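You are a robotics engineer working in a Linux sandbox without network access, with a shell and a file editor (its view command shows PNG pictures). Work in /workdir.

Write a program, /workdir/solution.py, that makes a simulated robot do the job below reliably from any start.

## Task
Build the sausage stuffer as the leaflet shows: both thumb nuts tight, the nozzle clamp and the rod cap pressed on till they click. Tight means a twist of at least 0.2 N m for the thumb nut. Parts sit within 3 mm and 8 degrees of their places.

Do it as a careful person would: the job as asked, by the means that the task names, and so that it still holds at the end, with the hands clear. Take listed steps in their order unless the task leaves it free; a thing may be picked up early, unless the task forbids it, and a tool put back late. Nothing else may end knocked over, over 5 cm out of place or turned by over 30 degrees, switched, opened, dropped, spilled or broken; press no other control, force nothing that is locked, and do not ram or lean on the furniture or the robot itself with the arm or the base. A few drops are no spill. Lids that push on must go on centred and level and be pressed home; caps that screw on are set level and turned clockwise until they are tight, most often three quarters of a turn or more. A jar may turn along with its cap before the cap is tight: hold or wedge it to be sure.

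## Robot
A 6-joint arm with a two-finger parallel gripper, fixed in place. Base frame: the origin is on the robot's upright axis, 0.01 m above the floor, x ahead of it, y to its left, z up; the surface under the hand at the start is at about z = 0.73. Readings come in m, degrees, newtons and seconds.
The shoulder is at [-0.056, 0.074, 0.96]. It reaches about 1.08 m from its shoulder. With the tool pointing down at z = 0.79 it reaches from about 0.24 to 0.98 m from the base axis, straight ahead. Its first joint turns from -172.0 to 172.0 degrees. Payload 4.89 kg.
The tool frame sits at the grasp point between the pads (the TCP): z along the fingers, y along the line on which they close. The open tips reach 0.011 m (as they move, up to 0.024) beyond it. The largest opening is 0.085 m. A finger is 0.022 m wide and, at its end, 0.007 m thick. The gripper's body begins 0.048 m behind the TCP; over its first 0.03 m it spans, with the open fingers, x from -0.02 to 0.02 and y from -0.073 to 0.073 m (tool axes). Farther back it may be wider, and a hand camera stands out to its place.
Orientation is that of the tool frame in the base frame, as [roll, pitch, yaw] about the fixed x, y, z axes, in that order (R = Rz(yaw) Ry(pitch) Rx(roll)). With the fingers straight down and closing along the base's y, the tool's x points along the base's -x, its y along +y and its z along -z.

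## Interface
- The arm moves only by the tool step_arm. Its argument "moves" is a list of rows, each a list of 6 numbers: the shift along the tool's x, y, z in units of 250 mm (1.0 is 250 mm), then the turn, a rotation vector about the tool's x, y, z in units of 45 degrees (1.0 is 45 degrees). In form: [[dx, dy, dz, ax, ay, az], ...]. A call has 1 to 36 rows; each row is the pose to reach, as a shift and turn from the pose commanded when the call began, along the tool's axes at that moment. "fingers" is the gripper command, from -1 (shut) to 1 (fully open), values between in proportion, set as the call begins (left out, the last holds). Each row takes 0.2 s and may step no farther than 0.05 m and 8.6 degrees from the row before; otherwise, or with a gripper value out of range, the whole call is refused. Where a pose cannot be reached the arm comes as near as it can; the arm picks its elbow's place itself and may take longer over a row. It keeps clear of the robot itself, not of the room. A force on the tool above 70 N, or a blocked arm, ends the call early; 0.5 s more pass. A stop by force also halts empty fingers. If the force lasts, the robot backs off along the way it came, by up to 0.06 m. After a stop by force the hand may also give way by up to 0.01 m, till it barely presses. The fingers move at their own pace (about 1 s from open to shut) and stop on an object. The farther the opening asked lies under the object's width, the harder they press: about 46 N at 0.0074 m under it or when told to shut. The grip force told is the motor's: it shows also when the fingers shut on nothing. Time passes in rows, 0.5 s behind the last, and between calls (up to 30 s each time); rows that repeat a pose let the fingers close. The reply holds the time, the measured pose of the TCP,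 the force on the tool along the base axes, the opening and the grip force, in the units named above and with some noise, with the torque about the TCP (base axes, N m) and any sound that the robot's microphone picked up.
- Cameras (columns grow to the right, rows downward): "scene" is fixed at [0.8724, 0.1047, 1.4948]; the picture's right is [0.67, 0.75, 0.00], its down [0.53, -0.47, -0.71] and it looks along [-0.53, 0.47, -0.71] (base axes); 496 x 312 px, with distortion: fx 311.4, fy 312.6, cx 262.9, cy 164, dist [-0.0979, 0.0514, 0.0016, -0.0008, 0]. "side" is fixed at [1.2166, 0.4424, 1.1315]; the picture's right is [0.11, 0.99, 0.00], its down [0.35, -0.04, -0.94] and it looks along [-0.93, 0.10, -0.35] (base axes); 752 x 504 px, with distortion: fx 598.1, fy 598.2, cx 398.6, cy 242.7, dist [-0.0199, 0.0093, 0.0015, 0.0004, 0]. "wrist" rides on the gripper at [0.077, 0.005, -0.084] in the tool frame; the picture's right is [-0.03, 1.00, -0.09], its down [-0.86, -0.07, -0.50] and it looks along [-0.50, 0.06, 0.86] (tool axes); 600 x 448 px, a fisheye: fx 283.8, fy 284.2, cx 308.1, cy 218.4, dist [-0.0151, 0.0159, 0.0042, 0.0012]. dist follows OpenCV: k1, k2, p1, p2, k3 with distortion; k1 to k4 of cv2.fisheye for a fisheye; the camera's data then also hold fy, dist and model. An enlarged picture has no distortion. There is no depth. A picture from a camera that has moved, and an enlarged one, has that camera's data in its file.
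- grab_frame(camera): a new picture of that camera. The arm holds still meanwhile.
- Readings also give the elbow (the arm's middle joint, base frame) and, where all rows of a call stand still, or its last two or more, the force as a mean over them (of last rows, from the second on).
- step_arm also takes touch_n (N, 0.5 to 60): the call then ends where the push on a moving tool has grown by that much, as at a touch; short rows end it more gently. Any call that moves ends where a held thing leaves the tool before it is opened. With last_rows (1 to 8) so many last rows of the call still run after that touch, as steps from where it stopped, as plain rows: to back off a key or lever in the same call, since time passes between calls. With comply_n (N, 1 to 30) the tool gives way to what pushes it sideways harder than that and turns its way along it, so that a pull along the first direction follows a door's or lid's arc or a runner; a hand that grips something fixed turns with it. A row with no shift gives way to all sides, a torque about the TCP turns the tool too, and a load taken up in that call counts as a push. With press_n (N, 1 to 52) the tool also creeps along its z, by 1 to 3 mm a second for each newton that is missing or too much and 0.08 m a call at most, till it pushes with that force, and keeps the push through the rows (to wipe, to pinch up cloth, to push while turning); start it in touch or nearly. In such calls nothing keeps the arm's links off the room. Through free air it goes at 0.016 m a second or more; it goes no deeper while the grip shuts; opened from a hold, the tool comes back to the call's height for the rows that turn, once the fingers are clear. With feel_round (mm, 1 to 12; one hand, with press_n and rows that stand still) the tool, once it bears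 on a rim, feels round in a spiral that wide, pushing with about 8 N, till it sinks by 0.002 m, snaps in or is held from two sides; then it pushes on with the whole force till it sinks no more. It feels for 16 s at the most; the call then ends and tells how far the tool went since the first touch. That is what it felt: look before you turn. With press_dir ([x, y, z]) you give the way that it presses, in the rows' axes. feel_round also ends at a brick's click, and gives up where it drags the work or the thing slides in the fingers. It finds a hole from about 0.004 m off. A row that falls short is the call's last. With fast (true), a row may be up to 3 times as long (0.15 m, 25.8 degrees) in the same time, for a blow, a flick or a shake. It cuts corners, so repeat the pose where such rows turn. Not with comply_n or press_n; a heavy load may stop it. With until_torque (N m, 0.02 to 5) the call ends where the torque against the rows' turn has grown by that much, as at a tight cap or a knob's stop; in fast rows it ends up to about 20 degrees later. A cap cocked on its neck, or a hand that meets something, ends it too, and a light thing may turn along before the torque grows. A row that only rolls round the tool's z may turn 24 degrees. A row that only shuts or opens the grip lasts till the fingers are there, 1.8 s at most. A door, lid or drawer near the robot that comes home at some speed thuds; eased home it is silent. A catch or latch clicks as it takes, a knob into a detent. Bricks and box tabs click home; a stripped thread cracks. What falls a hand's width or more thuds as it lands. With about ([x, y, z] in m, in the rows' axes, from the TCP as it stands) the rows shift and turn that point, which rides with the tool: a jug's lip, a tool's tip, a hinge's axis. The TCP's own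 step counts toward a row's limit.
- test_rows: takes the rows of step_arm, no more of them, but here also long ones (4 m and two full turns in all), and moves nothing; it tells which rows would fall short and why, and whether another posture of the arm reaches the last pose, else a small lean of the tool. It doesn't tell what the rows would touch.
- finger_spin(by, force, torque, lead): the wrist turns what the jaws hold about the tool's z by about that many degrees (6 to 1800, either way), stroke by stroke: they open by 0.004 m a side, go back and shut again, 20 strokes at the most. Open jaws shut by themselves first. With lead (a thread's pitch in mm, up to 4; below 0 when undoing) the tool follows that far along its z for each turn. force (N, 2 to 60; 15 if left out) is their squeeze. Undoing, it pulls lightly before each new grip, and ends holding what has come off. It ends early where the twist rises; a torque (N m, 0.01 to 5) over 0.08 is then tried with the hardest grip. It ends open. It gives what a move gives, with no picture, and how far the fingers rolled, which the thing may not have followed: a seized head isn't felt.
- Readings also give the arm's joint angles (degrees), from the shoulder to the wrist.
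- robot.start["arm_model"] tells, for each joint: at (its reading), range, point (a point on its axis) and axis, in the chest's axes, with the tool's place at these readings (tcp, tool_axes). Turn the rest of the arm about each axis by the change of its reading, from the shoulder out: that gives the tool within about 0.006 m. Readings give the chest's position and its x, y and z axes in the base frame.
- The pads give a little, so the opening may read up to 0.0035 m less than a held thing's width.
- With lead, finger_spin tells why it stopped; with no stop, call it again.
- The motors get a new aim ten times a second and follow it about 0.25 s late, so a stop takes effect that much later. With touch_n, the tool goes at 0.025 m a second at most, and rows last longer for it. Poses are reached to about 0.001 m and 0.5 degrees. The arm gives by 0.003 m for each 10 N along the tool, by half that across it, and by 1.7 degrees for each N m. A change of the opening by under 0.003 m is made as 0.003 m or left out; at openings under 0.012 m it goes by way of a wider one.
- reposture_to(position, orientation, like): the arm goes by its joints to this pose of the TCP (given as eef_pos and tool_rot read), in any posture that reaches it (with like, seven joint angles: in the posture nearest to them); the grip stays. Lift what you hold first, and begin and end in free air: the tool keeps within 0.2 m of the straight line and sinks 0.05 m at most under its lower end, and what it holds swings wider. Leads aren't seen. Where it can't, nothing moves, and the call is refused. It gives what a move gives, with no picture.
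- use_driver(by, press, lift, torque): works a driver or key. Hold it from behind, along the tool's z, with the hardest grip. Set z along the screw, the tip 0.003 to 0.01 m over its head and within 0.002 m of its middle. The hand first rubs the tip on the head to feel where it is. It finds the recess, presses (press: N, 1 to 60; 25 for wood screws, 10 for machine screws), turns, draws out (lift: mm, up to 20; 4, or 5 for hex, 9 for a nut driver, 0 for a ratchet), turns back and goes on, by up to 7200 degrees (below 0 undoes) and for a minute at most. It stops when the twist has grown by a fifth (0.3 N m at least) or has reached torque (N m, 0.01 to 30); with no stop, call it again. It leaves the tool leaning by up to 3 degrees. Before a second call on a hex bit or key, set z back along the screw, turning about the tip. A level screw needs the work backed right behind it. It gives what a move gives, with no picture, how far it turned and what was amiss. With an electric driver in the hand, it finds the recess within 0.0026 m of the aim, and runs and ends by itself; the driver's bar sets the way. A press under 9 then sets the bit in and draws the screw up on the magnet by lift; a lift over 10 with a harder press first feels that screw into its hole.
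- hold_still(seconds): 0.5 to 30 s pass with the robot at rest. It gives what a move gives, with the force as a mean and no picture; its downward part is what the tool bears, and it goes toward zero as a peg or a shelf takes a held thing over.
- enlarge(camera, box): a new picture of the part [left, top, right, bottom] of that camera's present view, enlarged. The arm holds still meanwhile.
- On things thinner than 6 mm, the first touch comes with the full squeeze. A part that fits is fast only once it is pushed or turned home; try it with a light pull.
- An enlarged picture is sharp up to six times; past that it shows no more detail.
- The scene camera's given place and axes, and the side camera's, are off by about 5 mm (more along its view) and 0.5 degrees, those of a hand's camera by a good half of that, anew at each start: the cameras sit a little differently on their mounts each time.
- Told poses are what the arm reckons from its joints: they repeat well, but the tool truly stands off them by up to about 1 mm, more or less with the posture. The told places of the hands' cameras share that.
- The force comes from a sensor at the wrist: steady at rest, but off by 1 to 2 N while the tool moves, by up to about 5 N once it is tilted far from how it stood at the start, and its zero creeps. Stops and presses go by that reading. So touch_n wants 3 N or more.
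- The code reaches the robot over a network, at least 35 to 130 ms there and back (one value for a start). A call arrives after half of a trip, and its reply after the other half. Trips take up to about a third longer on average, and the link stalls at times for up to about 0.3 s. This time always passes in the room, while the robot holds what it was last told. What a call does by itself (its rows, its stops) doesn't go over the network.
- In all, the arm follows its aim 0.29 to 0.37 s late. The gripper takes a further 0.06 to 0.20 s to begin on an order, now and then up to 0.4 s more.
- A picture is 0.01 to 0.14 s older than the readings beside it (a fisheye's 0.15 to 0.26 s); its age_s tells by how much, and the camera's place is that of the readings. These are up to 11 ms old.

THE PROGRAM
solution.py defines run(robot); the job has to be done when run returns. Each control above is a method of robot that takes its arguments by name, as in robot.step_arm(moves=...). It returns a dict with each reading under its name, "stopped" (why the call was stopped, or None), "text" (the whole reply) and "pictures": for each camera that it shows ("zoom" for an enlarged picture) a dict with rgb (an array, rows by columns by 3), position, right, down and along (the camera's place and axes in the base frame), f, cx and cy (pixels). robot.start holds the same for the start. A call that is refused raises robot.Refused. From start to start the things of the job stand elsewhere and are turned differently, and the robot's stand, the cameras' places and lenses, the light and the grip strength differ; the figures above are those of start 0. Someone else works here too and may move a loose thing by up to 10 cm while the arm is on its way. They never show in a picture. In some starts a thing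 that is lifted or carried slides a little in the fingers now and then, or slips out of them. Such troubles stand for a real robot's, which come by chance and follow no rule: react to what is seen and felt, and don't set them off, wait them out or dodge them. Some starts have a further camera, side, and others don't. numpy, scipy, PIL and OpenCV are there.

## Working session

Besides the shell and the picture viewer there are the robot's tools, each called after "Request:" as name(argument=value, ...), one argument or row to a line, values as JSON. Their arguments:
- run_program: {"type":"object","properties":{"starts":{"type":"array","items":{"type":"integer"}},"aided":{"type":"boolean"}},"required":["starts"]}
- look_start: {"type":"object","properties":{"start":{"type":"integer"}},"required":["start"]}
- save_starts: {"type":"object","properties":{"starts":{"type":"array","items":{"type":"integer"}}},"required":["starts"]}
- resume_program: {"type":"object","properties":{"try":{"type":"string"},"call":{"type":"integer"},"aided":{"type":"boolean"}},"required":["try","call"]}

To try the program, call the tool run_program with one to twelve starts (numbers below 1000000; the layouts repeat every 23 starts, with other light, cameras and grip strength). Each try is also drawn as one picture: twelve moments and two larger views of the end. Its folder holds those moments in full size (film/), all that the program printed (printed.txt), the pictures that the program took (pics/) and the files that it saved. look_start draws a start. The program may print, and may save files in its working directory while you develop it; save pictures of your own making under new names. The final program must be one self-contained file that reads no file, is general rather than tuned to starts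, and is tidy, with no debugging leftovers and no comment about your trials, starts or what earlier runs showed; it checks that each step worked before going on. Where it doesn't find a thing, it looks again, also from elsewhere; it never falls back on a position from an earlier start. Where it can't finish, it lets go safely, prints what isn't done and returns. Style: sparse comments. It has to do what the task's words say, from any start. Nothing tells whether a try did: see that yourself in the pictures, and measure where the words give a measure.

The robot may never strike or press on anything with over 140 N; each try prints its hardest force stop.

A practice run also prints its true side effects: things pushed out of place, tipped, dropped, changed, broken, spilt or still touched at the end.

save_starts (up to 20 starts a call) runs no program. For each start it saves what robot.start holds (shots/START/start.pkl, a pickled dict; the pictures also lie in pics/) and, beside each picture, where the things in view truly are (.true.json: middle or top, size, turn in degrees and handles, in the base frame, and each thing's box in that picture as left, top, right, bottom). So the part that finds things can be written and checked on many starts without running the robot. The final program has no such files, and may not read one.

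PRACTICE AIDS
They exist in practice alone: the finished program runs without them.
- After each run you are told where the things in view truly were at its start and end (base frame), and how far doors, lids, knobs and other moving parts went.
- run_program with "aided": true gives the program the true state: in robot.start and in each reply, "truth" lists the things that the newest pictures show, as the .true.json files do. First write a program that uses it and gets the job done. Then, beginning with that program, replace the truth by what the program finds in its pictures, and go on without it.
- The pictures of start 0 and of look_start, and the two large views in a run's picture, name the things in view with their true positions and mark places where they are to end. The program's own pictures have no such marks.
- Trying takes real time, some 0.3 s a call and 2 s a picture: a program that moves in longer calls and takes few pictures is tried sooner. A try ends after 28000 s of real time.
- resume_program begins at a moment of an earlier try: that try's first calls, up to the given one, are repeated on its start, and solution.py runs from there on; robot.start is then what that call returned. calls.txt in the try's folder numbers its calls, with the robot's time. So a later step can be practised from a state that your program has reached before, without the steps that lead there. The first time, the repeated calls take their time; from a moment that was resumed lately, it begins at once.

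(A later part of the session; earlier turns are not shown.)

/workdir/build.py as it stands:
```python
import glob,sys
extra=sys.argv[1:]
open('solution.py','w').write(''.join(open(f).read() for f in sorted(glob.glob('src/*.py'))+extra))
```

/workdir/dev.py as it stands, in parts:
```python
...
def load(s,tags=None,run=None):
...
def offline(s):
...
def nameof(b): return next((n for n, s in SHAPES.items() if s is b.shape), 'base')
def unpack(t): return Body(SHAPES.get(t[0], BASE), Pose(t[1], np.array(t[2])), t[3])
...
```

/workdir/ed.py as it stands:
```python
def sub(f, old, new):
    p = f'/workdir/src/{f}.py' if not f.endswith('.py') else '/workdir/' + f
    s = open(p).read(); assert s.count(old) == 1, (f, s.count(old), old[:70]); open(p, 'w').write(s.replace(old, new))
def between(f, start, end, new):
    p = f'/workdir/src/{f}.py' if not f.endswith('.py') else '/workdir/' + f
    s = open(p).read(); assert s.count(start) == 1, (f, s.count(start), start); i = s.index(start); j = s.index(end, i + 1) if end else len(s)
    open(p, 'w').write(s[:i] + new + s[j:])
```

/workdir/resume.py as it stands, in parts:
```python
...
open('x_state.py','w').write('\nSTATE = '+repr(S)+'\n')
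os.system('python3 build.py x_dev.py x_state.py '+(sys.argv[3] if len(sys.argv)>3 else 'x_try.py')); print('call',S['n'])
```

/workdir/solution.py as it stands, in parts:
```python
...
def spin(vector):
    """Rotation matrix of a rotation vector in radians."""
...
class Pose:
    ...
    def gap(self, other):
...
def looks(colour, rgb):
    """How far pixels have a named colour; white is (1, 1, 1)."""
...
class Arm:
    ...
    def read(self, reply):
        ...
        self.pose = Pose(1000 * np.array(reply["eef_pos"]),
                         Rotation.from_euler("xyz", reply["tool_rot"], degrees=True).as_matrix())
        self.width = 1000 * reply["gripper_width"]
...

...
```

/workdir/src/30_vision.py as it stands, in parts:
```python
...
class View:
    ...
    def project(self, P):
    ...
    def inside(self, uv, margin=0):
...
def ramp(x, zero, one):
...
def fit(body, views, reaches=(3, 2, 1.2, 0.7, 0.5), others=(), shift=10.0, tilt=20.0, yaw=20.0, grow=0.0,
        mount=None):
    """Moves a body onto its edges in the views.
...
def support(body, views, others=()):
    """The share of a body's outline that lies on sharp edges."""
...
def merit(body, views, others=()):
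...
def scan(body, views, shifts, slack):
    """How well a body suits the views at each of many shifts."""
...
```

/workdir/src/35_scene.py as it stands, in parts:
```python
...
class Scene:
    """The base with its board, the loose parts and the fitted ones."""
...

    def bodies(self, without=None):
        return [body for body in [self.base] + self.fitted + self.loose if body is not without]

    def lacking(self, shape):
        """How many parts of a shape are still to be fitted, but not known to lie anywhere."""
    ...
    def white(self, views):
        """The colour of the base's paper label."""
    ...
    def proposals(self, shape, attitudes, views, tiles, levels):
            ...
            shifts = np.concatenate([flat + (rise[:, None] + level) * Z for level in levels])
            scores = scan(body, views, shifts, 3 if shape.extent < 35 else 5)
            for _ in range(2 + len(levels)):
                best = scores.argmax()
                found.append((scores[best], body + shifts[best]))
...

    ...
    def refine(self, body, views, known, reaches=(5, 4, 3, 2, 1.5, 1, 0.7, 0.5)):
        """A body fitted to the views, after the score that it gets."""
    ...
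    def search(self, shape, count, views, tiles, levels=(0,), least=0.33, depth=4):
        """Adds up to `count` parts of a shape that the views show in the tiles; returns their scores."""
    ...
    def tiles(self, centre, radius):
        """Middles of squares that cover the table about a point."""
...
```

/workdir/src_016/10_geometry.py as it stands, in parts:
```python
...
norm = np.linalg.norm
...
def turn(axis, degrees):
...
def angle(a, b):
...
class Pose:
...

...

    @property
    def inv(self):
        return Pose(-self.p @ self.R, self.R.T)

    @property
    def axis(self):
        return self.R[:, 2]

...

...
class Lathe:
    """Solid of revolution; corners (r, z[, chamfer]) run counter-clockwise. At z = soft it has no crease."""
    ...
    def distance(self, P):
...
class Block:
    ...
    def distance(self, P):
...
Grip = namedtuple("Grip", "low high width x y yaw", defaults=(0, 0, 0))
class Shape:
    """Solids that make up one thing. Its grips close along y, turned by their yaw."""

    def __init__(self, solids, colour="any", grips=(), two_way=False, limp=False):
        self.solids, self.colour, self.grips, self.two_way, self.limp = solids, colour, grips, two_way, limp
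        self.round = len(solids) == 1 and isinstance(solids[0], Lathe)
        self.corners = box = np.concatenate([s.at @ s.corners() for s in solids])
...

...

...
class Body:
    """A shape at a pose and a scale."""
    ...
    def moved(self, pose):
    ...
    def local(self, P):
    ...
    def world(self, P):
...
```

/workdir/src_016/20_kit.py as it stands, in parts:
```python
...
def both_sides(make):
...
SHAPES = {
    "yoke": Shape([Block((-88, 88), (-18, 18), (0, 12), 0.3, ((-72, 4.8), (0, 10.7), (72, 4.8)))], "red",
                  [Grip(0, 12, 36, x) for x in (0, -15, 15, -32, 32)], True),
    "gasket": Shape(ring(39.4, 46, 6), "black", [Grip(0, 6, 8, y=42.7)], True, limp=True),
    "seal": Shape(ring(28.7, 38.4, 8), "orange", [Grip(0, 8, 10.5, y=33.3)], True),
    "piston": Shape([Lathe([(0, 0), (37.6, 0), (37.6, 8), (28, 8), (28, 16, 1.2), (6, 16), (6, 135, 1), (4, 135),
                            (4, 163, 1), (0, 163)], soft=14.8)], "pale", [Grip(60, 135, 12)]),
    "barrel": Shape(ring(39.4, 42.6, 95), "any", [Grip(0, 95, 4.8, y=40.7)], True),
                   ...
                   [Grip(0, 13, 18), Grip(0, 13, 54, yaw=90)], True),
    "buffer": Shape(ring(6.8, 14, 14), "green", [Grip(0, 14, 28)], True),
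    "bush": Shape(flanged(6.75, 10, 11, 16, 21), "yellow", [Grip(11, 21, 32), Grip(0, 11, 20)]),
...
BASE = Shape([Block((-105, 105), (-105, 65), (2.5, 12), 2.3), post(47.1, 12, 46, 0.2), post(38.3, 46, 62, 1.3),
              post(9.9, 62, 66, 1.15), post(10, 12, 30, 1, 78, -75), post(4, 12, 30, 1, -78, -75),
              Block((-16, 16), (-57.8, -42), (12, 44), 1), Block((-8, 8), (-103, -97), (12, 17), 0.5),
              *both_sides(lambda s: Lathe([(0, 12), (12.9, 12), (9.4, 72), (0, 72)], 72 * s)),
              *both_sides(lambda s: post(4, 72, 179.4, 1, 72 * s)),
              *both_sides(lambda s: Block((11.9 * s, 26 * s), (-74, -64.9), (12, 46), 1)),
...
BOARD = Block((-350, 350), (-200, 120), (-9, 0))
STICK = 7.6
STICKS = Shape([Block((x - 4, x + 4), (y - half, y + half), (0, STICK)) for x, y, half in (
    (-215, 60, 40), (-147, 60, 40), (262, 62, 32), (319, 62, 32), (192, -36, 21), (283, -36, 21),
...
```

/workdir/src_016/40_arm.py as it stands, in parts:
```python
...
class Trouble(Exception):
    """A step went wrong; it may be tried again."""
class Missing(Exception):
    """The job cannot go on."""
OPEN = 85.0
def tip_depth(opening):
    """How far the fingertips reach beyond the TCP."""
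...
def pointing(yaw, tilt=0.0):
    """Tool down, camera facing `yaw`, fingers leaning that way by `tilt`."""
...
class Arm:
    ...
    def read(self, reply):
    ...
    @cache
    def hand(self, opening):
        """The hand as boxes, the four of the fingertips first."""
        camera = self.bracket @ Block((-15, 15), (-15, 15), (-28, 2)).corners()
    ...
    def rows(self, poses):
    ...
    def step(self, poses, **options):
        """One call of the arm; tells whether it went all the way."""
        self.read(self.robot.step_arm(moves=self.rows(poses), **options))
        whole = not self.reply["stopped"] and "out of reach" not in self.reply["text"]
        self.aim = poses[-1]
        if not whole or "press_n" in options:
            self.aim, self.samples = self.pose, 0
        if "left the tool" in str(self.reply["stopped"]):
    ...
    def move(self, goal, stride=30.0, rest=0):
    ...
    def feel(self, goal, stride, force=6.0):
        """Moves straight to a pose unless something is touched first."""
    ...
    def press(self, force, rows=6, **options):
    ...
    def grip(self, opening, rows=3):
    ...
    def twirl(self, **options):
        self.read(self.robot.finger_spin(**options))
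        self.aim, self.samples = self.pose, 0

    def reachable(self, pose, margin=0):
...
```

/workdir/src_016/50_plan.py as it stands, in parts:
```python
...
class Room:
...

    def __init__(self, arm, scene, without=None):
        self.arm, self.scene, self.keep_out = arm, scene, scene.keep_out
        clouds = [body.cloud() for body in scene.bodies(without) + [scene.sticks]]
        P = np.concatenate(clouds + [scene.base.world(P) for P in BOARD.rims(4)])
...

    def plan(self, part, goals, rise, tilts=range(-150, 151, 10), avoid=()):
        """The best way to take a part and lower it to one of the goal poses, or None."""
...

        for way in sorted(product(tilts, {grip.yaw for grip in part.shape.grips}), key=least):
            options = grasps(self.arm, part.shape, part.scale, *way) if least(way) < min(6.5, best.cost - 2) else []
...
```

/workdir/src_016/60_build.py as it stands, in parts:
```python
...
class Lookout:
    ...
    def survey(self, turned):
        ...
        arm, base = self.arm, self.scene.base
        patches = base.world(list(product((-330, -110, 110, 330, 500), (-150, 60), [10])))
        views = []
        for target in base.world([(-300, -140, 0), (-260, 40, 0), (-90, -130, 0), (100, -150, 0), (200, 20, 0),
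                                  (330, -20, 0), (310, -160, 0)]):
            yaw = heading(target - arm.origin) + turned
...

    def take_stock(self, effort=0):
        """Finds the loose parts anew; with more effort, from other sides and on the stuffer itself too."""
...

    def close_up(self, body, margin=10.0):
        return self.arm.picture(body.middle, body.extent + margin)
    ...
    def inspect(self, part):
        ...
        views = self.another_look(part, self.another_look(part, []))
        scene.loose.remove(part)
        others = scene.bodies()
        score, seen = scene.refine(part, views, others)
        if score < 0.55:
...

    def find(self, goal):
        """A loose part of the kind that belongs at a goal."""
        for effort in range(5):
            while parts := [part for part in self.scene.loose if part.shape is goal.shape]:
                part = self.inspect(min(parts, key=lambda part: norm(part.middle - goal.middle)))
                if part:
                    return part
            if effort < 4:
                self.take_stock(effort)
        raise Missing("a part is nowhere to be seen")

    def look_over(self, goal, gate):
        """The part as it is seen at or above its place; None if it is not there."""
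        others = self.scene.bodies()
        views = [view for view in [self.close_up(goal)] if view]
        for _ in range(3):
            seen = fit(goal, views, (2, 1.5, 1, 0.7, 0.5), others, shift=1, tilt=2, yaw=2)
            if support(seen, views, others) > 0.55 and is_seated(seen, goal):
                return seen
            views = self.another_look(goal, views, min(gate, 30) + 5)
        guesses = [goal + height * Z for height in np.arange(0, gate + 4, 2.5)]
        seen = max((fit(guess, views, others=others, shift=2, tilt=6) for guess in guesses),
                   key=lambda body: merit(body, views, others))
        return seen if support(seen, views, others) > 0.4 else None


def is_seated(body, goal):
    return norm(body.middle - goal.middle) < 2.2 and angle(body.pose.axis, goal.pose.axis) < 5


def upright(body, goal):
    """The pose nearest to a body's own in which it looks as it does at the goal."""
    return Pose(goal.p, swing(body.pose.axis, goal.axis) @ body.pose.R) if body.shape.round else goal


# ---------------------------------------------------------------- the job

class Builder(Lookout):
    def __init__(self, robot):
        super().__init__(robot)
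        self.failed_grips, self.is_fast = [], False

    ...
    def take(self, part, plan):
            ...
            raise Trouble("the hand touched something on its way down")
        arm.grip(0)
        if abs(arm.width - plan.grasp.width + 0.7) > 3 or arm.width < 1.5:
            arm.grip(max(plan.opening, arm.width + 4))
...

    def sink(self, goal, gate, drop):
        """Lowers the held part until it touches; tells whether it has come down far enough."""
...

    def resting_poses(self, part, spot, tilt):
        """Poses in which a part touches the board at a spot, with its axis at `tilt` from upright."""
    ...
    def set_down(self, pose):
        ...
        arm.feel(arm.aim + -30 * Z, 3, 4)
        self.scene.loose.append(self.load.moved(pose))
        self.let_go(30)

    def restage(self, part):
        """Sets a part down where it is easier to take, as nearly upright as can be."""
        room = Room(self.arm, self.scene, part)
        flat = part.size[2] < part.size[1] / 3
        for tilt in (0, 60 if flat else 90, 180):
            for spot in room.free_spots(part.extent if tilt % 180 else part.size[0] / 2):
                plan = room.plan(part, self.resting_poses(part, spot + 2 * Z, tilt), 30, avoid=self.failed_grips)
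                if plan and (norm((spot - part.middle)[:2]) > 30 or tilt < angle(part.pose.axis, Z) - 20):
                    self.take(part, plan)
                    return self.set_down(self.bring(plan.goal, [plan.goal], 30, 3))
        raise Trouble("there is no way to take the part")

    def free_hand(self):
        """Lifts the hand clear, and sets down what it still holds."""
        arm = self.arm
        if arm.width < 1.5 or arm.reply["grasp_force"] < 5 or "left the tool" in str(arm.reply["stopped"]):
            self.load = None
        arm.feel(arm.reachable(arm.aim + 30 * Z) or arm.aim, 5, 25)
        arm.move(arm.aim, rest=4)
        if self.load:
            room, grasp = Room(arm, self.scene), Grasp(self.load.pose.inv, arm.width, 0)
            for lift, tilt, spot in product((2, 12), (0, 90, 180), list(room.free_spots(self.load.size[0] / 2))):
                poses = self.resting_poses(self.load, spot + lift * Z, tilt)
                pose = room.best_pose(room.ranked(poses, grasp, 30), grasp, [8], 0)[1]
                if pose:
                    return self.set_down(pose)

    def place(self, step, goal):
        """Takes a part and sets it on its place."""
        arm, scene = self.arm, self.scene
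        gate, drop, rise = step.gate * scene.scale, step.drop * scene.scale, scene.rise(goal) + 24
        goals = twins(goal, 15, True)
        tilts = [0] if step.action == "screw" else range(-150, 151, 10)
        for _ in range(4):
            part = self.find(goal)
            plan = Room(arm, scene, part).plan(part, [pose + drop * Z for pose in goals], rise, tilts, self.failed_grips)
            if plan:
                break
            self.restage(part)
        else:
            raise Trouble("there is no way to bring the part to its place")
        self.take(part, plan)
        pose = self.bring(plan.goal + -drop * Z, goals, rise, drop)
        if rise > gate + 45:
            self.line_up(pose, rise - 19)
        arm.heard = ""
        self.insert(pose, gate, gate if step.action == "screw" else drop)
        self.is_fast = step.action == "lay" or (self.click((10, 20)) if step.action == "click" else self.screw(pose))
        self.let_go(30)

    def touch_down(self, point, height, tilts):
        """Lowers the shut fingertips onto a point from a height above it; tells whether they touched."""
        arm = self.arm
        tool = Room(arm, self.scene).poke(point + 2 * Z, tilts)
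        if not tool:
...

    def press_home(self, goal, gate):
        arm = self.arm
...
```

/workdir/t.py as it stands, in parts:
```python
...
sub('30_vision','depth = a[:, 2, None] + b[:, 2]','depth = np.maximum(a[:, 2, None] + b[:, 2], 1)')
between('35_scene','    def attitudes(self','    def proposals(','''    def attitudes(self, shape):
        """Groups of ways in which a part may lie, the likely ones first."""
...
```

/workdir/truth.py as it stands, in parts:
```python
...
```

View /workdir/v/a.png

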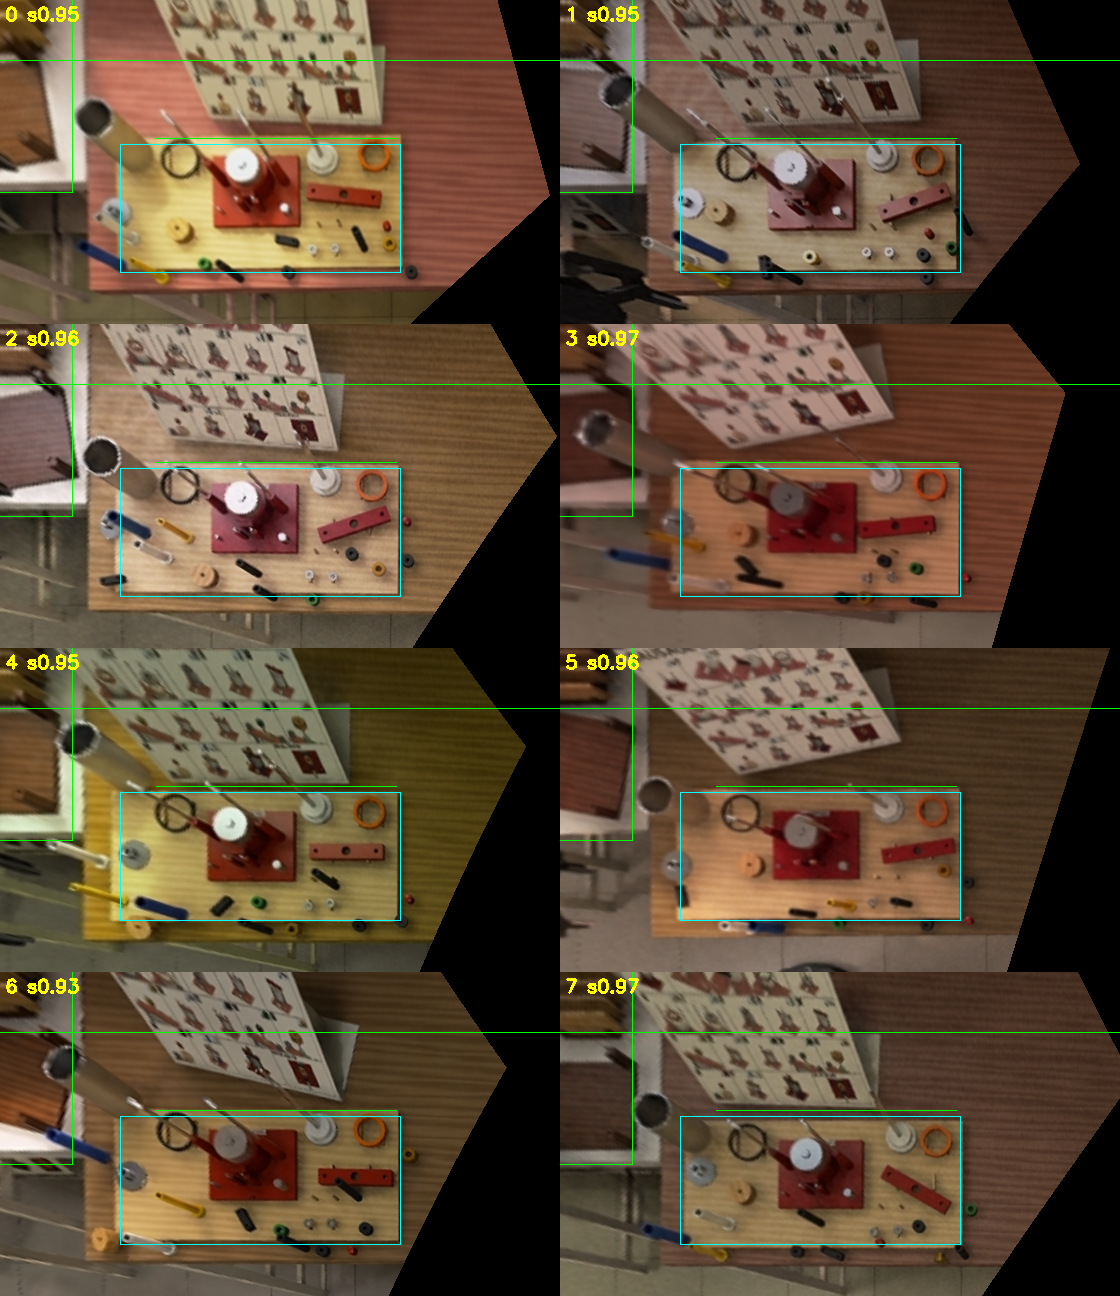

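```bash
cd /workdir && export OMP_NUM_THREADS=1 OPENBLAS_NUM_THREADS=1; python3 - <<'E'
from ed import *
sub('35_scene','''            scores = scan(body, views, shifts, 3 if shape.extent < 35 else 5)
''','''            scores = scan(body, views, shifts, 3 if shape.extent < 35 else 5)
            scores *= 0.55 + 0.45 * ramp(self.keep_out.distance(body.middle + shifts), -15, 0)
''')
sub('10_geometry','''    """Solids that make up one thing. Its grips close along y, turned by their yaw."""

    def __init__(self, solids, colour="any", grips=(), two_way=False, limp=False):
        self.solids, self.colour, self.grips, self.two_way, self.limp = solids, colour, grips, two_way, limp
''','''    """Solids that make up one thing. Its grips close along y, turned by their yaw, to `squeeze` under their width."""

    def __init__(self, solids, colour="any", grips=(), two_way=False, limp=False, squeeze=np.inf):
        self.solids, self.colour, self.grips = solids, colour, grips
        self.two_way, self.limp, self.squeeze = two_way, limp, squeeze
''')
sub('20_kit','''Lathe([(0, 0), (37.6, 0), (37.6, 8), (28, 8), (28, 16, 1.2), (6, 16), (6, 135, 1), (4, 135),
                            (4, 163, 1), (0, 163)], soft=14.8)], "pale", [Grip(60, 135, 12)]),''','''Lathe([(0, 4.5), (10.7, 4.5), (10.7, 0), (37.6, 0), (37.6, 8), (28, 8), (28, 16, 1.2), (6, 16),
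                            (6, 135, 1), (4, 135), (4, 163, 1), (0, 163)], soft=14.8)], "pale", [Grip(60, 135, 12)]),''')
sub('20_kit','[Grip(0, 14, 28)], True)','[Grip(0, 14, 28)], True, squeeze=3)')
between('20_kit','# gate:',None,'''# gate: height above its place at which a part starts to engage; drop: how far above it the hand may let go;
# firm: whether the part is held so that it can be pushed.
Step = namedtuple("Step", "name place gate drop action firm", defaults=(0, "lay", True))
STEPS = [
    Step("white nozzle", Pose([0, -58.9, 28], turn(X, 90)), 33, firm=False),
    Step("clamp", Pose([0, -69.4, 46]), 9, action="click"),
    Step("gasket", Pose([0, 0, 46]), 16, 19.5, "tamp", False),
    Step("piston", Pose([0, 0, 62.3]), 4),
    Step("seal", Pose([0, 0, 70.3]), 8, 11, "tamp", False),
    Step("disc", Pose([0, 0, 78.3]), 119),
    Step("barrel", Pose([0, 0, 52]), 30, firm=False),
    *both_sides(lambda s: Step("sleeve", Pose([-72 * s, 0, 72]), 107.4)),
    Step("yoke", Pose([0, 0, 147]), 32.4),
    Step("bush", Pose([0, 0, 148]), 49),
    *both_sides(lambda s: Step("washer", Pose([-72 * s, 0, 159]), 20.4, 4)),
    *both_sides(lambda s: Step("nut", Pose([-72 * s, 0, 162]), 17.4, 7, "screw")),
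    Step("buffer", Pose([0, 0, 169]), 28),
    Step("palm grip", Pose([0, 0, 197.3]), 28),
    Step("cap", Pose([0, 0, 215.3]), 10, action="click"),
    Step("blue nozzle", Pose([78, -75, 12]), 18),
    Step("yellow nozzle", Pose([-78, -75, 12]), 18),
]
''')
sub('35_scene','''    def bodies(self, without=None):
        return [body for body in [self.base] + self.fitted + self.loose if body is not without]''','''    def bodies(self, *without):
        return [body for body in [self.base] + self.fitted + self.loose if body not in without]''')
sub('50_plan','def __init__(self, arm, scene, without=None):','def __init__(self, arm, scene, *without):')
sub('50_plan','scene.bodies(without)','scene.bodies(*without)')
sub('40_arm','''        self.read(self.robot.step_arm(moves=self.rows(poses), **options))
''','''        try:
            self.read(self.robot.step_arm(moves=self.rows(poses), **options))
        except self.robot.Refused as refusal:
            raise Trouble(f"a move was refused ({refusal})") from refusal
''')
sub('40_arm','''        self.read(self.robot.finger_spin(**options))
        self.aim, self.samples = self.pose, 0
''','''        """Turns what is between the fingers; tells why that stopped, if it did."""
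        self.read(self.robot.finger_spin(**options))
        self.aim, self.samples = self.pose, 0
        return self.reply["stopped"] or ""
''')

sub('60_build','''(-330, -110, 110, 330, 500), (-150, 60)''','''(-350, -130, 90, 310, 500), (-150, 70)''')
sub('60_build','''[(-300, -140, 0), (-260, 40, 0), (-90, -130, 0), (100, -150, 0), (200, 20, 0),
                                  (330, -20, 0), (310, -160, 0)]''','''[(-300, -140, 0), (-360, 150, 0), (-200, 50, 0), (-90, -130, 0), (100, -150, 0),
                                  (200, 20, 0), (330, -20, 0), (310, -160, 0)]''')
between('60_build','    def take_stock(','    def close_up(','''    def take_stock(self):
        """Finds the loose parts anew; if some are lacking, from other sides and on the stuffer itself too."""
        scene = self.scene
        centre = scene.base.world([0, -40, 0])
        for effort, turned in enumerate((0, 70, -70, 130)):
            views = self.survey(turned) + (self.circle() if effort else [])
            old, scene.loose, scores = scene.loose, [], {}
            for part in old:
                score, seen = scene.refine(part, views, scene.bodies(), (2, 1, 0.7, 0.5))
                scene.loose += [seen] * int(score > 0.45)
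            areas = [(620, [0], 3 + effort), (180, range(0, 170, 7), 2 + effort)]
            for (radius, levels, depth), shape in product(areas[:1 + effort], SHAPES.values()):
                if scene.lacking(shape):
                    scores |= scene.search(shape, scene.lacking(shape), views, scene.tiles(centre, radius), levels, depth=depth)
            for part in [part for part, score in scores.items() if score < 0.5]:
                self.inspect(part)
            if not any(map(scene.lacking, SHAPES.values())):
                return

''')
between('60_build','    def find(self','def upright(','''    def find(self, goal):
        """A loose part of the kind that belongs at a goal."""
        for _ in range(4):
            parts = [part for part in self.scene.loose if part.shape is goal.shape]
            if not parts:
                break
            part = self.inspect(min(parts, key=lambda part: norm(part.middle - goal.middle)))
            if part:
                return part
            self.take_stock()
        raise Missing("a part is nowhere to be seen")

    def base_offset(self, *screens):
        """By how much the base seems shifted from the arm's present posture."""
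        base, others = self.scene.base, self.scene.bodies(self.scene.base) + list(screens)
        views = [view for view in [self.arm.picture(base.world([0, -20, 50]), 125)] if view]
        seen = fit(base, views, (2.5, 2, 1.5, 1, 0.7, 0.5), others, shift=1, tilt=0, yaw=0)
        return np.clip(seen.middle - base.middle, -2, 2) * (support(seen, views, others) > 0.4)

    def look_over(self, goal, gate):
        """The part as it is seen at or above its place; None if it is not there."""
        others = self.scene.bodies()
        views = [view for view in [self.close_up(goal + 3 * Z)] if view]
        for more in (True, True, True, False):
            guesses = []
            for height in np.arange(0, gate + 4, 2.5):
                guesses.append(fit(goal + height * Z, views, (2, 1.5, 1, 1, 0.7, 0.5), others, shift=1, tilt=3, yaw=2))
                if support(guesses[-1], views, others) > 0.55 and is_centred(guesses[-1], goal):
                    return guesses[-1]
            if more:
                views = self.another_look(goal, views, min(gate, 30) + 5)
        seen = max((fit(guess, views, others=others, shift=2, tilt=6) for guess in guesses),
                   key=lambda body: merit(body, views, others))
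        return seen if support(seen, views, others) > 0.4 else None


def is_centred(body, goal):
    return norm((body.middle - goal.middle)[:2]) < 2.6 and angle(body.pose.axis, goal.pose.axis) < 5


def is_seated(body, goal):
    return is_centred(body, goal) and abs((body.middle - goal.middle)[2]) < 2.2


''')
sub('60_build','''        arm.grip(0)
        if abs(''','''        arm.grip(plan.grasp.width - part.shape.squeeze, 4)
        if abs(''')
between('60_build','    def sink(','    def resting_poses(','''    def sink(self, goal, gate, drop, force):
        """Lowers the held part until it touches; tells whether it has come down far enough."""
        arm = self.arm
        for _ in range(6):
            before = self.height(goal)
            for height, stride in ((gate - 3, 2), (min(gate - 3, drop + 4), 5), (-3.5, 2)):
                if height < self.height(goal) - 1 and not arm.feel(arm.aim + (height - self.height(goal)) * Z, stride, force):
                    break
            if self.height(goal) < min(drop + 3.2, gate + 1):
                return True
            if self.height(goal) > before - 1.5:
                break
        return False

    def insert(self, goal, gate, drop, firm):
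        """Lowers the held part into its place; where it catches, feels round or tries a little to the side."""
        arm = self.arm
        for x, y in ((0, 0), (0, -1.1), (0, 1.1), (1.1, 0), (-1.1, 0), (0, -2.2), (0, 2.2)):
            self.line_up(goal + self.scene.base.pose.R @ [x, y, 0], max(gate, drop) + 5)
            for spiral in (3, 4, 0) if firm else (0,):
                if self.sink(goal, gate, drop, 7 if firm else 4.5):
                    return
                if spiral:
                    arm.press(10, feel_round=spiral)
                    arm.press(2)
        raise Trouble("the part does not go in")

    def let_go(self, rise=30):
        arm = self.arm
        self.load = None
        arm.grip(arm.width + 8)
        arm.move(arm.aim + 10 * Z, 5)
        arm.move(arm.reachable(arm.aim + rise * Z) or arm.aim, 25, rest=5)

''')
sub('60_build','''        self.scene.loose.append(self.load.moved(pose))
        self.let_go(30)''','''        self.scene.loose.append(self.load.moved(pose))
        self.let_go()''')
between('60_build','    def restage(','    def free_hand(','''    def restage(self, part):
        """Sets a part down where it is easier to take, as nearly as it is to be fitted; tells whether it could."""
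        room = Room(self.arm, self.scene, part)
        wanted = next(angle(step.place.axis, Z) for step in STEPS if SHAPES[step.name] is part.shape)
        tilts = (0, 60 if part.size[2] < part.size[1] / 3 else 90, 180)
        for tilt in sorted(tilts, key=lambda tilt: abs(tilt - wanted)):
            better = abs(tilt - wanted) < abs(angle(part.pose.axis, Z) - wanted) - 20
            for spot in room.free_spots(part.extent if tilt % 180 else part.size[0] / 2):
                if better or norm((spot - part.middle)[:2]) > 30:
                    plan = room.plan(part, self.resting_poses(part, spot + 2 * Z, tilt), 30, avoid=self.failed_grips)
                    if plan:
                        self.take(part, plan)
                        self.set_down(self.bring(plan.goal, [plan.goal], 30, 3))
                        return True
        return False

    def make_way(self, part, goal, planner):
        """Moves what hinders a plan: another part, else the part itself, else one that hems it in."""
        others = [other for other in self.scene.loose if other is not part]

        def nearness(*bodies):
            return lambda other: min(norm((other.middle - body.middle)[:2]) for body in bodies) - other.top

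        near = sorted(others, key=nearness(part, goal))[:5]
        hinders = (other for k, other in enumerate(near) if planner(part, *near[:k + 1]))
        for other in chain(islice(hinders, 1), [part], sorted(others, key=nearness(part))[:2]):
            seen = part if other is part else other in self.scene.loose and self.inspect(other)
            if seen and self.restage(seen):
                return
        raise Trouble("there is no way to take the part")

''')
between('60_build','    def place(self','    def touch_down(','''    def place(self, step, goal):
        """Takes a part and sets it on its place."""
        arm, scene = self.arm, self.scene
        gate, drop, rise = step.gate * scene.scale, step.drop * scene.scale, scene.rise(goal) + 24
        goals = twins(goal, 15, True)

        def planner(part, *gone):
            return Room(arm, scene, part, *gone).plan(part, [pose + drop * Z for pose in goals], rise, self.failed_grips)

        for _ in range(4):
            part = self.find(goal)
            plan = planner(part)
            if plan:
                break
            self.make_way(part, goal, planner)
        else:
            raise Trouble("there is no way to bring the part to its place")
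        self.take(part, plan)
        arm.heard, self.is_tight = "", False
        pose = self.bring(plan.goal + -drop * Z, goals, rise, drop)
        pose += self.base_offset(self.held)
        if rise > gate + 45:
            self.line_up(pose, rise - 19)
        self.insert(pose, gate, drop, step.firm)
        self.let_go()

''')
between('60_build','    def press_home(',None,'''    def press_home(self, part):
        """Presses on a part harder and harder until its catch is heard."""
        arm = self.arm
        if self.touch_down(part.world(part.shape.size[2] * Z), 8, [0]):
            for force in (12, 25, 38, 52, 52):
                if not arm.has_clicked:
                    arm.press(force, 8)
            if not arm.has_clicked:
                arm.step([arm.aim + -3 * Z] * 3)
            arm.press(2)
        arm.move(arm.aim + 45 * Z, 10)
        arm.grip(50, 5)

    def tamp(self, goal, gate):
        """Pats a rubber ring down all round."""
        arm, (bore, height) = self.arm, goal.shape.solids[0].plain[-1]
        for yaw in range(0, 360, 45):
            self.touch_down(goal.world(turn(Z, yaw) @ [bore + 8, 0, height]), gate + 5, (0, 30, -30, 50, -50))
            arm.move(arm.aim + 20 * Z, 10, rest=5)

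    def screw(self, nut, goal):
        """Turns a nut that sits on its thread until it is tight; one that jams on its way is undone again."""
        arm, room, width = self.arm, Room(self.arm, self.scene), nut.size[0]
        grasp = Grasp(Pose((nut.size[2] - 9 + tip_depth(width)) * Z, pointing(0)), width, 0)
        poses = room.ranked(twins(nut.moved(Pose(nut.middle - nut.size[2] / 2 * Z)), 15), grasp, 40)
        if not poses:
            raise Trouble("the nut is out of reach")
        tool = poses[0][1] @ grasp.tool
        arm.grip(width + 12, 1)
        self.travel(tool + 20 * Z, rest=3)
        arm.move(tool, 5, rest=3)
        for _ in range(6):
            why = arm.twirl(by=1800, force=15, torque=TIGHT, lead=PITCH)
            if why:
                break
        is_down = (nut.middle - goal.middle)[2] - (tool.p - arm.pose.p)[2] < 3.5
        self.is_tight = is_down and "torque asked" in why
        if not is_down:
            arm.twirl(by=-900, force=15, torque=2 * TIGHT, lead=-PITCH)
        self.let_go()

    def finish(self, step, goal):
        """Checks a part that has been let go and makes it fast; tells whether the step is done."""
        def is_fast():
            return {"click": self.arm.has_clicked, "screw": self.is_tight}.get(step.action, True)

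        for may_mend in (True, True, False):
            seen = self.look_over(goal, step.gate)
            centred = seen and is_centred(seen, goal)
            if centred and is_seated(seen, goal) and is_fast():
                return True
            if may_mend and centred and step.action == "click":
                self.press_home(seen)
            elif may_mend and centred and step.action == "screw":
                self.screw(seen, goal)
            elif may_mend and step.action == "tamp" and self.was_laid:
                self.was_laid = False
                self.tamp(goal, step.gate)
            else:
                break
        self.scene.loose += [seen] if seen else []
        return False

    def fit_part(self, step):
        scene, goal = self.scene, self.scene.goal(step)
        self.failed_grips, self.was_laid = [], False
        for attempt in range(12):
            try:
                if attempt:
                    self.free_hand()
                if attempt and scene.lacking(goal.shape):
                    if self.finish(step, goal):
                        break
                    if scene.lacking(goal.shape):
                        self.take_stock()
                self.place(step, goal)
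                self.was_laid = True
                if self.finish(step, goal):
                    break
            except Trouble as trouble:
                print(f"{step.name}: {trouble}; trying again")
        else:
            raise Missing(f"the {step.name} could not be fitted")
        scene.fitted.append(goal)

    def build(self):
        self.calibrate(self.find_base())
        self.take_stock()
        for step in STEPS:
            self.fit_part(step)

    def withdraw(self):
        """Sets down what is still held, and takes the open hand clear of the work."""
        arm = self.arm
        try:
            self.free_hand()
            arm.feel(arm.reachable(arm.aim + max(self.scene.base.top + 130 - arm.aim.p[2], 0) * Z) or arm.aim, 20, 25)
        except Trouble as trouble:
            print(f"Withdrawing: {trouble}")
        arm.grip(OPEN)


def run(robot):
    builder = Builder(robot)
    try:
        builder.build()
        print("The sausage stuffer is built.")
    except (Trouble, Missing) as reason:
        done = len(builder.scene.fitted) if builder.scene else 0
        print(f"Stopped: {reason}. Not fitted: {', '.join(step.name for step in STEPS[done:])}.")
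    if builder.scene:
        builder.withdraw()
''')
sub('60_build','self.failed_grips, self.is_fast = [], False','self.failed_grips, self.is_tight, self.was_laid = [], False, False')
sub('40_arm','''    @cache
    def hand(''','''    @property
    def has_clicked(self):
        return "snap" in self.heard or "click" in self.heard

    @cache
    def hand(''')
sub('50_plan','def plan(self, part, goals, rise, tilts=range(-150, 151, 10), avoid=()):','def plan(self, part, goals, rise, avoid=()):')
sub('50_plan','product(tilts, {grip.yaw','product(range(-150, 151, 10), {grip.yaw')
E
cat > t2.py <<'E'
from dev import *
S=pickle.load(open('runs/016_start7/state0.pkl','rb')); arm,sc=offline(7); sc=Scene(unpack(S['base'])); sc.loose=[unpack(t) for t in S['loose']]
st=STEPS[0]; goal=sc.goal(st); part=[b for b in sc.loose if b.shape is goal.shape][0]
others=[o for o in sc.loose if o is not part]
near=sorted(others,key=lambda o:min(norm((o.middle-b.middle)[:2]) for b in (part,goal))-o.top)[:5]
for k in range(6):
    t=time.time(); p=Room(arm,sc,part,*near[:k]).plan(part,twins(goal,15,True),sc.rise(goal)+24); print(k,k and (nameof(near[k-1]),sc.base.local(near[k-1].middle).round()),p and p.cost,round(time.time()-t,1))
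# nut spin clearance
for scale in (.93,.98):
  sc=Scene(Body(BASE,sc.base.pose,scale)); sc.fitted=[sc.goal(s) for s in STEPS[:13]]; nut=sc.goal(STEPS[13]); room=Room(arm,sc); w=nut.size[0]
  for bite in (12,9):
    g=Pose((nut.size[2]-bite+tip_depth(w))*Z,pointing(0)); print(scale,bite,[round(float(min(room.gaps(p@g,o)[1] for p in twins(nut,10))),1) for o in (w,w+14)])
E
python3 t2.py; grep -n "PLAN\|SEE" runs/016_start7/log.txt | head -12 | cut -c1-150
```

```text
0 0 None 2.9
1 ('sleeve', array([  -2., -140.,   38.])) 4.867110899958417 0.2
2 ('yellow nozzle', array([-257., -219.,   31.])) 4.867110899958417 0.2
3 ('blue nozzle', array([-347., -182.,   40.])) 4.867110899958417 0.2
4 ('palm grip', array([-194.,  -67.,    9.])) 4.867110899958417 0.2
5 ('piston', array([198.,  74.,  81.])) 4.867110899958417 0.2
0.93 12 [0.9, 2.3]
0.93 9 [3.9, 5.3]
0.98 12 [1.1, 0.2]
0.98 9 [2.0, 3.2]
35:SEE inspect white nozzle [52, 54] at [373.9 448.  785.4] d[-0.1 -0.5  0. ] rot[-0.1  0.1 -0.1] tilt 0.0 sup 0.70 tint 0.85
36:PLAN none white nozzle 2.6s
37:PLAN white nozzle c2.1 g2.1 tilt 0 tip [ 0.    0.   47.82] w 21.5 op 16 0.1s
44:SEE load white nozzle [62] at [352.3 511.6 816.5] d[-0.1  0.4  0.5] rot[ 0.   0.1 -0. ] tilt 0.1 sup 0.66 tint 0.68
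53:SEE inspect white nozzle [70, 72] at [352.  510.7 785.1] d[-0.3 -0.5 -1.8] rot[-0.   0.   0.1] tilt 0.0 sup 0.74 tint 0.83
54:PLAN none white nozzle 2.7s
55:PLAN white nozzle c2.1 g2.1 tilt 0 tip [ 0.    0.   47.82] w 21.5 op 16 0.1s
56:PLAN white nozzle c2.1 g2.1 tilt 0 tip [ 0.    0.   47.82] w 21.5 op 16 0.1s
63:SEE load white nozzle [80] at [435.5 447.5 816.3] d[-0.4  0.9  0.4] rot[0.2 0.2 0. ] tilt 0.3 sup 0.62 tint 0.68
72:SEE inspect white nozzle [88, 90] at [435.5 446.  785.4] d[-0.4 -0.7 -1.3] rot[-0.   0.  -0.2] tilt 0.0 sup 0.70 tint 0.85
73:PLAN none white nozzle 2.5s
74:PLAN white nozzle c2.1 g2.1 tilt 0 tip [ 0.    0.   47.82] w 21.5 op 16 0.1s
```

```bash
cd /workdir && export OMP_NUM_THREADS=1 OPENBLAS_NUM_THREADS=1; python3 - <<'E'
from ed import *
between('60_build','    def find(self','    def base_offset(','''    def find(self, goal):
        """A loose part of the kind that belongs at a goal."""
        for attempt in range(4):
            if attempt:
                self.take_stock()
            parts = [part for part in self.scene.loose if part.shape is goal.shape]
            if attempt and not parts:
                break
            part = parts and self.inspect(min(parts, key=lambda part: norm(part.middle - goal.middle)))
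            if part:
                return part
        raise Missing("a part is nowhere to be seen")

''')
between('60_build','    def finish(','    def build(','''    def finish(self, step, goal, laid):
        """Checks a part that has left the hand and makes it fast; tells whether the step is done."""
        for look in range(3):
            seen = self.look_over(goal, step.gate)
            is_fast = {"click": self.arm.has_clicked, "screw": self.is_tight}.get(step.action, True)
            if seen and is_seated(seen, goal) and is_fast:
                return True
            engaged = look < 2 and seen and is_centred(seen, goal)
            if engaged and step.action == "click":
                self.press_home(seen)
            elif engaged and step.action == "screw":
                self.screw(seen, goal)
            elif look == 0 and laid and step.action == "tamp":
                self.tamp(goal, step.gate)
            else:
                break
        if seen:
            self.scene.loose.append(seen)
        else:
            self.take_stock()
        return False

    def fit_part(self, step):
        goal = self.scene.goal(step)
        self.failed_grips = []
        for attempt in range(12):
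            try:
                if attempt:
                    self.free_hand()
                laid = not self.adrift
                if laid:
                    self.place(step, goal)
                done = self.finish(step, goal, laid)
                self.adrift = False
                if done:
                    return self.scene.fitted.append(goal)
            except Trouble as trouble:
                print(f"{step.name}: {trouble}; trying again")
        raise Missing(f"the {step.name} could not be fitted")

''')
sub('60_build','self.failed_grips, self.is_tight, self.was_laid = [], False, False','self.failed_grips, self.is_tight, self.adrift = [], False, False')
sub('60_build','''        scene.loose.remove(part)
        self.load = part.moved(''','''        scene.loose.remove(part)
        self.adrift = True
        self.load = part.moved(''')
sub('60_build','''        self.scene.loose.append(self.load.moved(pose))
''','''        self.scene.loose.append(self.load.moved(pose))
        self.adrift = False
''')
sub('20_kit','STICK = 7.6\n','STICK, PITCH, TIGHT = 7.6, 1.25, 0.3\n')
between('x_try.py','def run(robot):',None,'''_run = run
@wrap(Builder, 'fit_part')
def _(old, B, step):
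    k = len(B.scene.fitted); print('STEP', k, step.name, f'real {time.time() - T0:.0f}'); pickle.dump(state(B), open(f'state{k}.pkl', 'wb')); old(B, step)
@wrap(Lookout, 'base_offset')
def _(old, self, *a):
    r = old(self, *a); print('INFO offset', r @ self.scene.base.pose.R); return r
@wrap(Lookout, 'survey')
def _(old, self, *a):
    if time.time() - T0 > 6000: raise Missing('dev time limit')
    return old(self, *a)
def run(robot):
    sys.stdout = open("log.txt", "w", buffering=1)
    try: _run(Spy(robot)); print('INFO real', round(time.time() - T0))
    except Exception: print(traceback.format_exc())
''')
E
cat > t2.py <<'E'
from dev import *
from collections import defaultdict
R=defaultdict(list)
for s in range(8):
    V,b,m=load(s); arm,sc=offline(s); w=sc.white([v for v in V if v.tag=='base'])
    if s==1: print({v.tag for v in V})
    for v in V: v.white=w
    for p in sc.loose:
        vs=[v for v in V if v.tag not in('find','base','survey') and v.inside(v.project(p.middle),200)]
        if vs: x,r=sc.refine(p,vs,sc.bodies(p)); R[nameof(p)].append('%.2f'%support(r,vs,sc.bodies(p)))
for k,v in R.items(): print(k,*v)
E
python3 t2.py
```

```text
{'survey', 'pads', 'find', 'base2', 'base'}
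disc 0.74 0.56 0.70 0.66 0.71 0.59 0.73
white nozzle 0.71 0.67 0.66 0.72 0.78
blue nozzle 0.72 0.72 0.70 0.79
clamp 0.74 0.84
yellow nozzle 0.74 0.78
palm grip 0.73
```

```bash
cd /workdir && export OMP_NUM_THREADS=1 OPENBLAS_NUM_THREADS=1; cat > t_mock.py <<'E'
"""control flow with a kinematic fake robot, no pictures"""
from dev import *
class Fake:
    class Refused(Exception): pass
    def __init__(s,start): s.start=start; s.pose=Pose(1000*np.array(start['eef_pos']),Rotation.from_euler('xyz',start['tool_rot'],degrees=True).as_matrix()); s.w=85; s.hold=0; s.n=0; s.rows=0; s.touch=False
    def reply(s,**k): return dict(dict(eef_pos=s.pose.p/1000,tool_rot=Rotation.from_matrix(s.pose.R).as_euler('xyz',degrees=True),gripper_width=s.w/1000,grasp_force=40*(s.w<=s.hold),stopped=None,text='',contact_force=[0,0,0],wrist_torque=[0,0,0]),**k)
    def step_arm(s,moves,fingers=None,**k):
        assert 1<=len(moves)<=36; p0=s.pose; s.n+=1; s.rows+=len(moves)
        for m in moves:
            p=p0@Pose(250*np.array(m[:3]),spin(np.radians(45)*np.array(m[3:]))); d,a=s.pose.gap(p); assert d<=50 and a<=8.6,(d,a); s.pose=p
        if fingers is not None:
            w=(fingers+1)*42.5
            if w>s.hold: s.hold=0
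            s.w=max(w,s.hold)
        return s.reply(**({'heard':'snap'} if k.get('press_n',0)>30 else {}),stopped='touch' if s.touch and 'touch_n' in k else None)
    def finger_spin(s,**k): s.pose=s.pose+-6*Z; return s.reply(stopped='the twist at the wrist rose to the torque asked for')
def one(s):
    arm,sc=offline(s); r=Fake(arm.robot.start); B=Builder(r); B.scene=sc; log=[]
    B.arm.picture=lambda *a:None
    def inspect(p): B.another_look(p,[]); return p
    B.inspect=inspect; looks=[0]
    def over(goal,gate): looks[0]+=1; B.another_look(goal,[]); return goal if looks[0]>1 or nameof(goal) not in('gasket','seal') else None
    B.look_over=over; grip=B.arm.grip; take=B.take; td=B.touch_down
    def take2(part,plan):
        log.append('%s %.1f'%(nameof(part)[:5],plan.cost))
        def g(o,*a):
            if o<plan.grasp.width: r.hold=plan.grasp.width
            grip(o,*a)
        B.arm.grip=g; take(part,plan); B.arm.grip=grip
    def td2(*a): r.touch=True; x=td(*a); r.touch=False; log.append('poke' if x else 'NOPOKE'); return x
    B.take=take2; B.touch_down=td2; t=time.time()
    for st in STEPS: looks[0]=0; B.fit_part(st)
    B.withdraw(); return f'{s}: {" | ".join(log)} calls {r.n} rows {r.rows} {time.time()-t:.0f}s'
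from multiprocessing import Pool
print('\n'.join(Pool(2).map(one,[int(a) for a in sys.argv[1:]])))
E
python3 t_mock.py 0 1 2 3 4 5 6 7 2>&1 | tail -30; python3 build.py; python3 -m pyflakes solution.py 2>&1 | head
```

```text
Still running in the background as job /tmp/bash_jobs.1000/1832d2cc5107 (pid 4257).
```

```bash
cd /workdir; ps aux --sort=-%cpu | head -4 | cut -c1-150; free -m | head -2; kill -- -$(cat /tmp/bash_jobs.1000/1832d2cc5107/pid); export OMP_NUM_THREADS=1 OPENBLAS_NUM_THREADS=1; sed -i '$d' t_mock.py; sed -i '$d' t_mock.py; echo 'import faulthandler; faulthandler.dump_traceback_later(200,exit=True); print(one(int(sys.argv[1])))' >> t_mock.py; (python3 t_mock.py 0 2>&1 | tail -14) & (python3 t_mock.py 7 2>&1 | tail -14); wait
```

```text
USER       PID %CPU %MEM    VSZ   RSS TTY      STAT START   TIME COMMAND
               total        used        free      shared  buff/cache   available
Mem:            3983         435        3587          13         168        3547
0: white 4.8 | clamp 3.8 | poke | gaske 4.3 | NOPOKE | NOPOKE | NOPOKE | poke | NOPOKE | poke | poke | poke | pisto 2.1 | seal 12.9 | poke | poke | poke | poke | poke | poke | poke | poke | disc 6.9 | barre 7.4 | sleev 4.2 | sleev 4.2 | yoke 5.1 | bush 3.9 | washe 5.9 | washe 5.9 | nut 3.3 | nut 2.8 | buffe 3.4 | palm  3.6 | cap 3.3 | poke | blue  2.7 | yello 2.4 calls 491 rows 3682 34s
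7: sleev 2.1 | white 4.9 | clamp 3.7 | poke | gaske 4.1 | NOPOKE | NOPOKE | NOPOKE | NOPOKE | NOPOKE | poke | poke | poke | pisto 3.3 | seal 13.3 | poke | poke | poke | poke | poke | poke | poke | poke | disc 7.1 | barre 7.5 | sleev 4.3 | sleev 4.8 | yoke 4.9 | bush 9.1 | washe 5.9 | washe 5.9 | nut 2.7 | nut 3.1 | buffe 6.2 | palm  3.6 | cap 3.4 | poke | blue  2.6 | yello 2.3 calls 509 rows 3891 35s
```

```bash
cd /workdir; export OMP_NUM_THREADS=1 OPENBLAS_NUM_THREADS=1; sed -i 's/later(200/later(130/' t_mock.py; (for s in 1 3 5; do python3 t_mock.py $s 2>&1 | tail -14| sed 's/| NOPOKE //g; s/| poke //g'; done) & (for s in 2 4 6; do python3 t_mock.py $s 2>&1 | tail -14 | sed 's/| NOPOKE //g; s/| poke //g'; done); wait
```

```text
2: white 11.6 | clamp 4.5 | gaske 4.4 | pisto 2.2 | seal 12.6 | disc 8.4 | barre 7.4 | sleev 4.2 | sleev 4.2 | yoke 4.8 | bush 3.9 | washe 6.0 | washe 5.9 | nut 2.7 | nut 2.9 | buffe 3.9 | palm  3.6 | cap 4.7 | blue  2.6 | yello 2.4 calls 487 rows 3605 39s
disc: the part does not come up; trying again
barrel: the part does not come up; trying again
sleeve: the part does not come up; trying again
sleeve: the part does not come up; trying again
yoke: the part does not come up; trying again
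bush: the part does not come up; trying again
washer: the part does not come up; trying again
washer: the part does not come up; trying again
nut: the part does not come up; trying again
nut: the part does not come up; trying again
buffer: the part does not come up; trying again
palm grip: the part does not come up; trying again
cap: the part does not come up; trying again
4: white 4.9 | clamp 3.3 | gaske 4.1 | pisto 2.6 | seal 12.9 | disc 7.0 | barre 6.9 | sleev 4.2 | sleev 4.2 | yoke 4.8 | bush 4.0 | washe 5.9 | washe 5.9 | nut 3.9 | nut 3.2 | buffe 3.8 | palm  3.8 | cap 3.9 | blue  2.4 | yello 2.5 calls 389 rows 2921 33s
6: white 5.0 | clamp 4.5 | gaske 4.1 | pisto 2.3 | seal 13.9 | disc 7.0 | barre 7.0 | sleev 4.2 | sleev 4.2 | yoke 4.8 | bush 7.0 | washe 5.9 | washe 5.9 | nut 2.9 | nut 2.9 | buffe 3.6 | palm  4.1 | cap 3.6 | blue  2.6 | yello 2.3 calls 487 rows 3617 36s
Timeout (0:02:10)!
Thread 0x00007ffb0caa3780 (most recent call first):
  File "/workdir/src/50_plan.py", line 17 in box_gaps
  File "/workdir/src/50_plan.py", line 75 in gaps
  File "/workdir/src/50_plan.py", line 103 in crowding
  File "/workdir/src/50_plan.py", line 115 in best_pose
  File "/workdir/src/50_plan.py", line 145 in plan
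  File "/workdir/src/60_build.py", line 353 in restage
  File "/workdir/src/60_build.py", line 371 in make_way
  File "/workdir/src/60_build.py", line 404 in place
  File "/workdir/src/60_build.py", line 499 in fit_part
  File "/workdir/t_mock.py", line 32 in one
  File "/workdir/t_mock.py", line 34 in <module>
3: white 5.2 | clamp 3.3 | gaske 4.1 | pisto 2.3 | seal 12.4 | disc 8.5 | barre 7.1 | sleev 4.3 | sleev 4.3 | yoke 4.6 | bush 4.0 | washe 5.9 | washe 5.9 | nut 2.8 | nut 3.7 | buffe 3.5 | palm  3.6 | cap 3.8 | blue  2.6 | yello 2.3 calls 493 rows 3714 33s
5: white 5.9 | clamp 3.4 | gaske 4.1 | pisto 2.3 | seal 12.9 | disc 6.7 | barre 7.4 | sleev 4.2 | sleev 4.2 | yoke 4.5 | bush 3.9 | washe 7.5 | washe 5.9 | nut 2.9 | nut 3.0 | buffe 4.0 | palm  3.6 | cap 3.3 | blue  2.6 | yello 2.4 calls 495 rows 3686 38s
```

```bash
cd /workdir; export OMP_NUM_THREADS=1 OPENBLAS_NUM_THREADS=1; sed -i "s/,rise+24,\*\*.*$/,rise+24)/" t_plan.py; python3 t_plan.py 1; python3 - <<'E'
from dev import *
arm,sc=offline(1); print([(nameof(b),sc.base.local(b.middle).round().tolist(),round(angle(b.pose.axis,Z))) for b in sc.loose if nameof(b) in('barrel','washer','palm grip')])
E
python3 t_mock.py 4 | head -3
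```

```text
start 1: white c4.9 g2.1 t-50 0s| clamp c4.2 g3.2 t10 1s| gaske c4.1 g3.9 t0 1s| pisto c2.3 g2.1 t10 0s| seal NONE 3s| disc c7.1 g3.4 t40 3s| barre c7.3 g3.4 t-50 3s| sleev c5.0 g2.1 t-20 3s| sleev c4.2 g2.1 t0 3s| yoke c4.9 g3.9 t20 1s| bush c4.0 g3.7 t0 2s| washe c5.9 g5.7 t0 1s| washer NONE 0s| nut c2.8 g2.7 t0 0s| nut c2.9 g2.7 t0 0s| buffe c3.4 g2.9 t0 2s| palm  c5.2 g3.8 t10 1s| cap c3.3 g3.3 t0 1s| blue  c2.6 g2.1 t10 1s| yello c2.6 g2.1 t10 1s| 

[('barrel', [-342.0, 138.0, 45.0], 5), ('palm grip', [287.0, 59.0, 9.0], 3), ('washer', [135.0, -163.0, 9.0], 2), ('washer', [-181.0, 268.0, 7.0], 91)]
seal: there is no free way for the arm; trying again
disc: the part does not come up; trying again
barrel: the part does not come up; trying again
```

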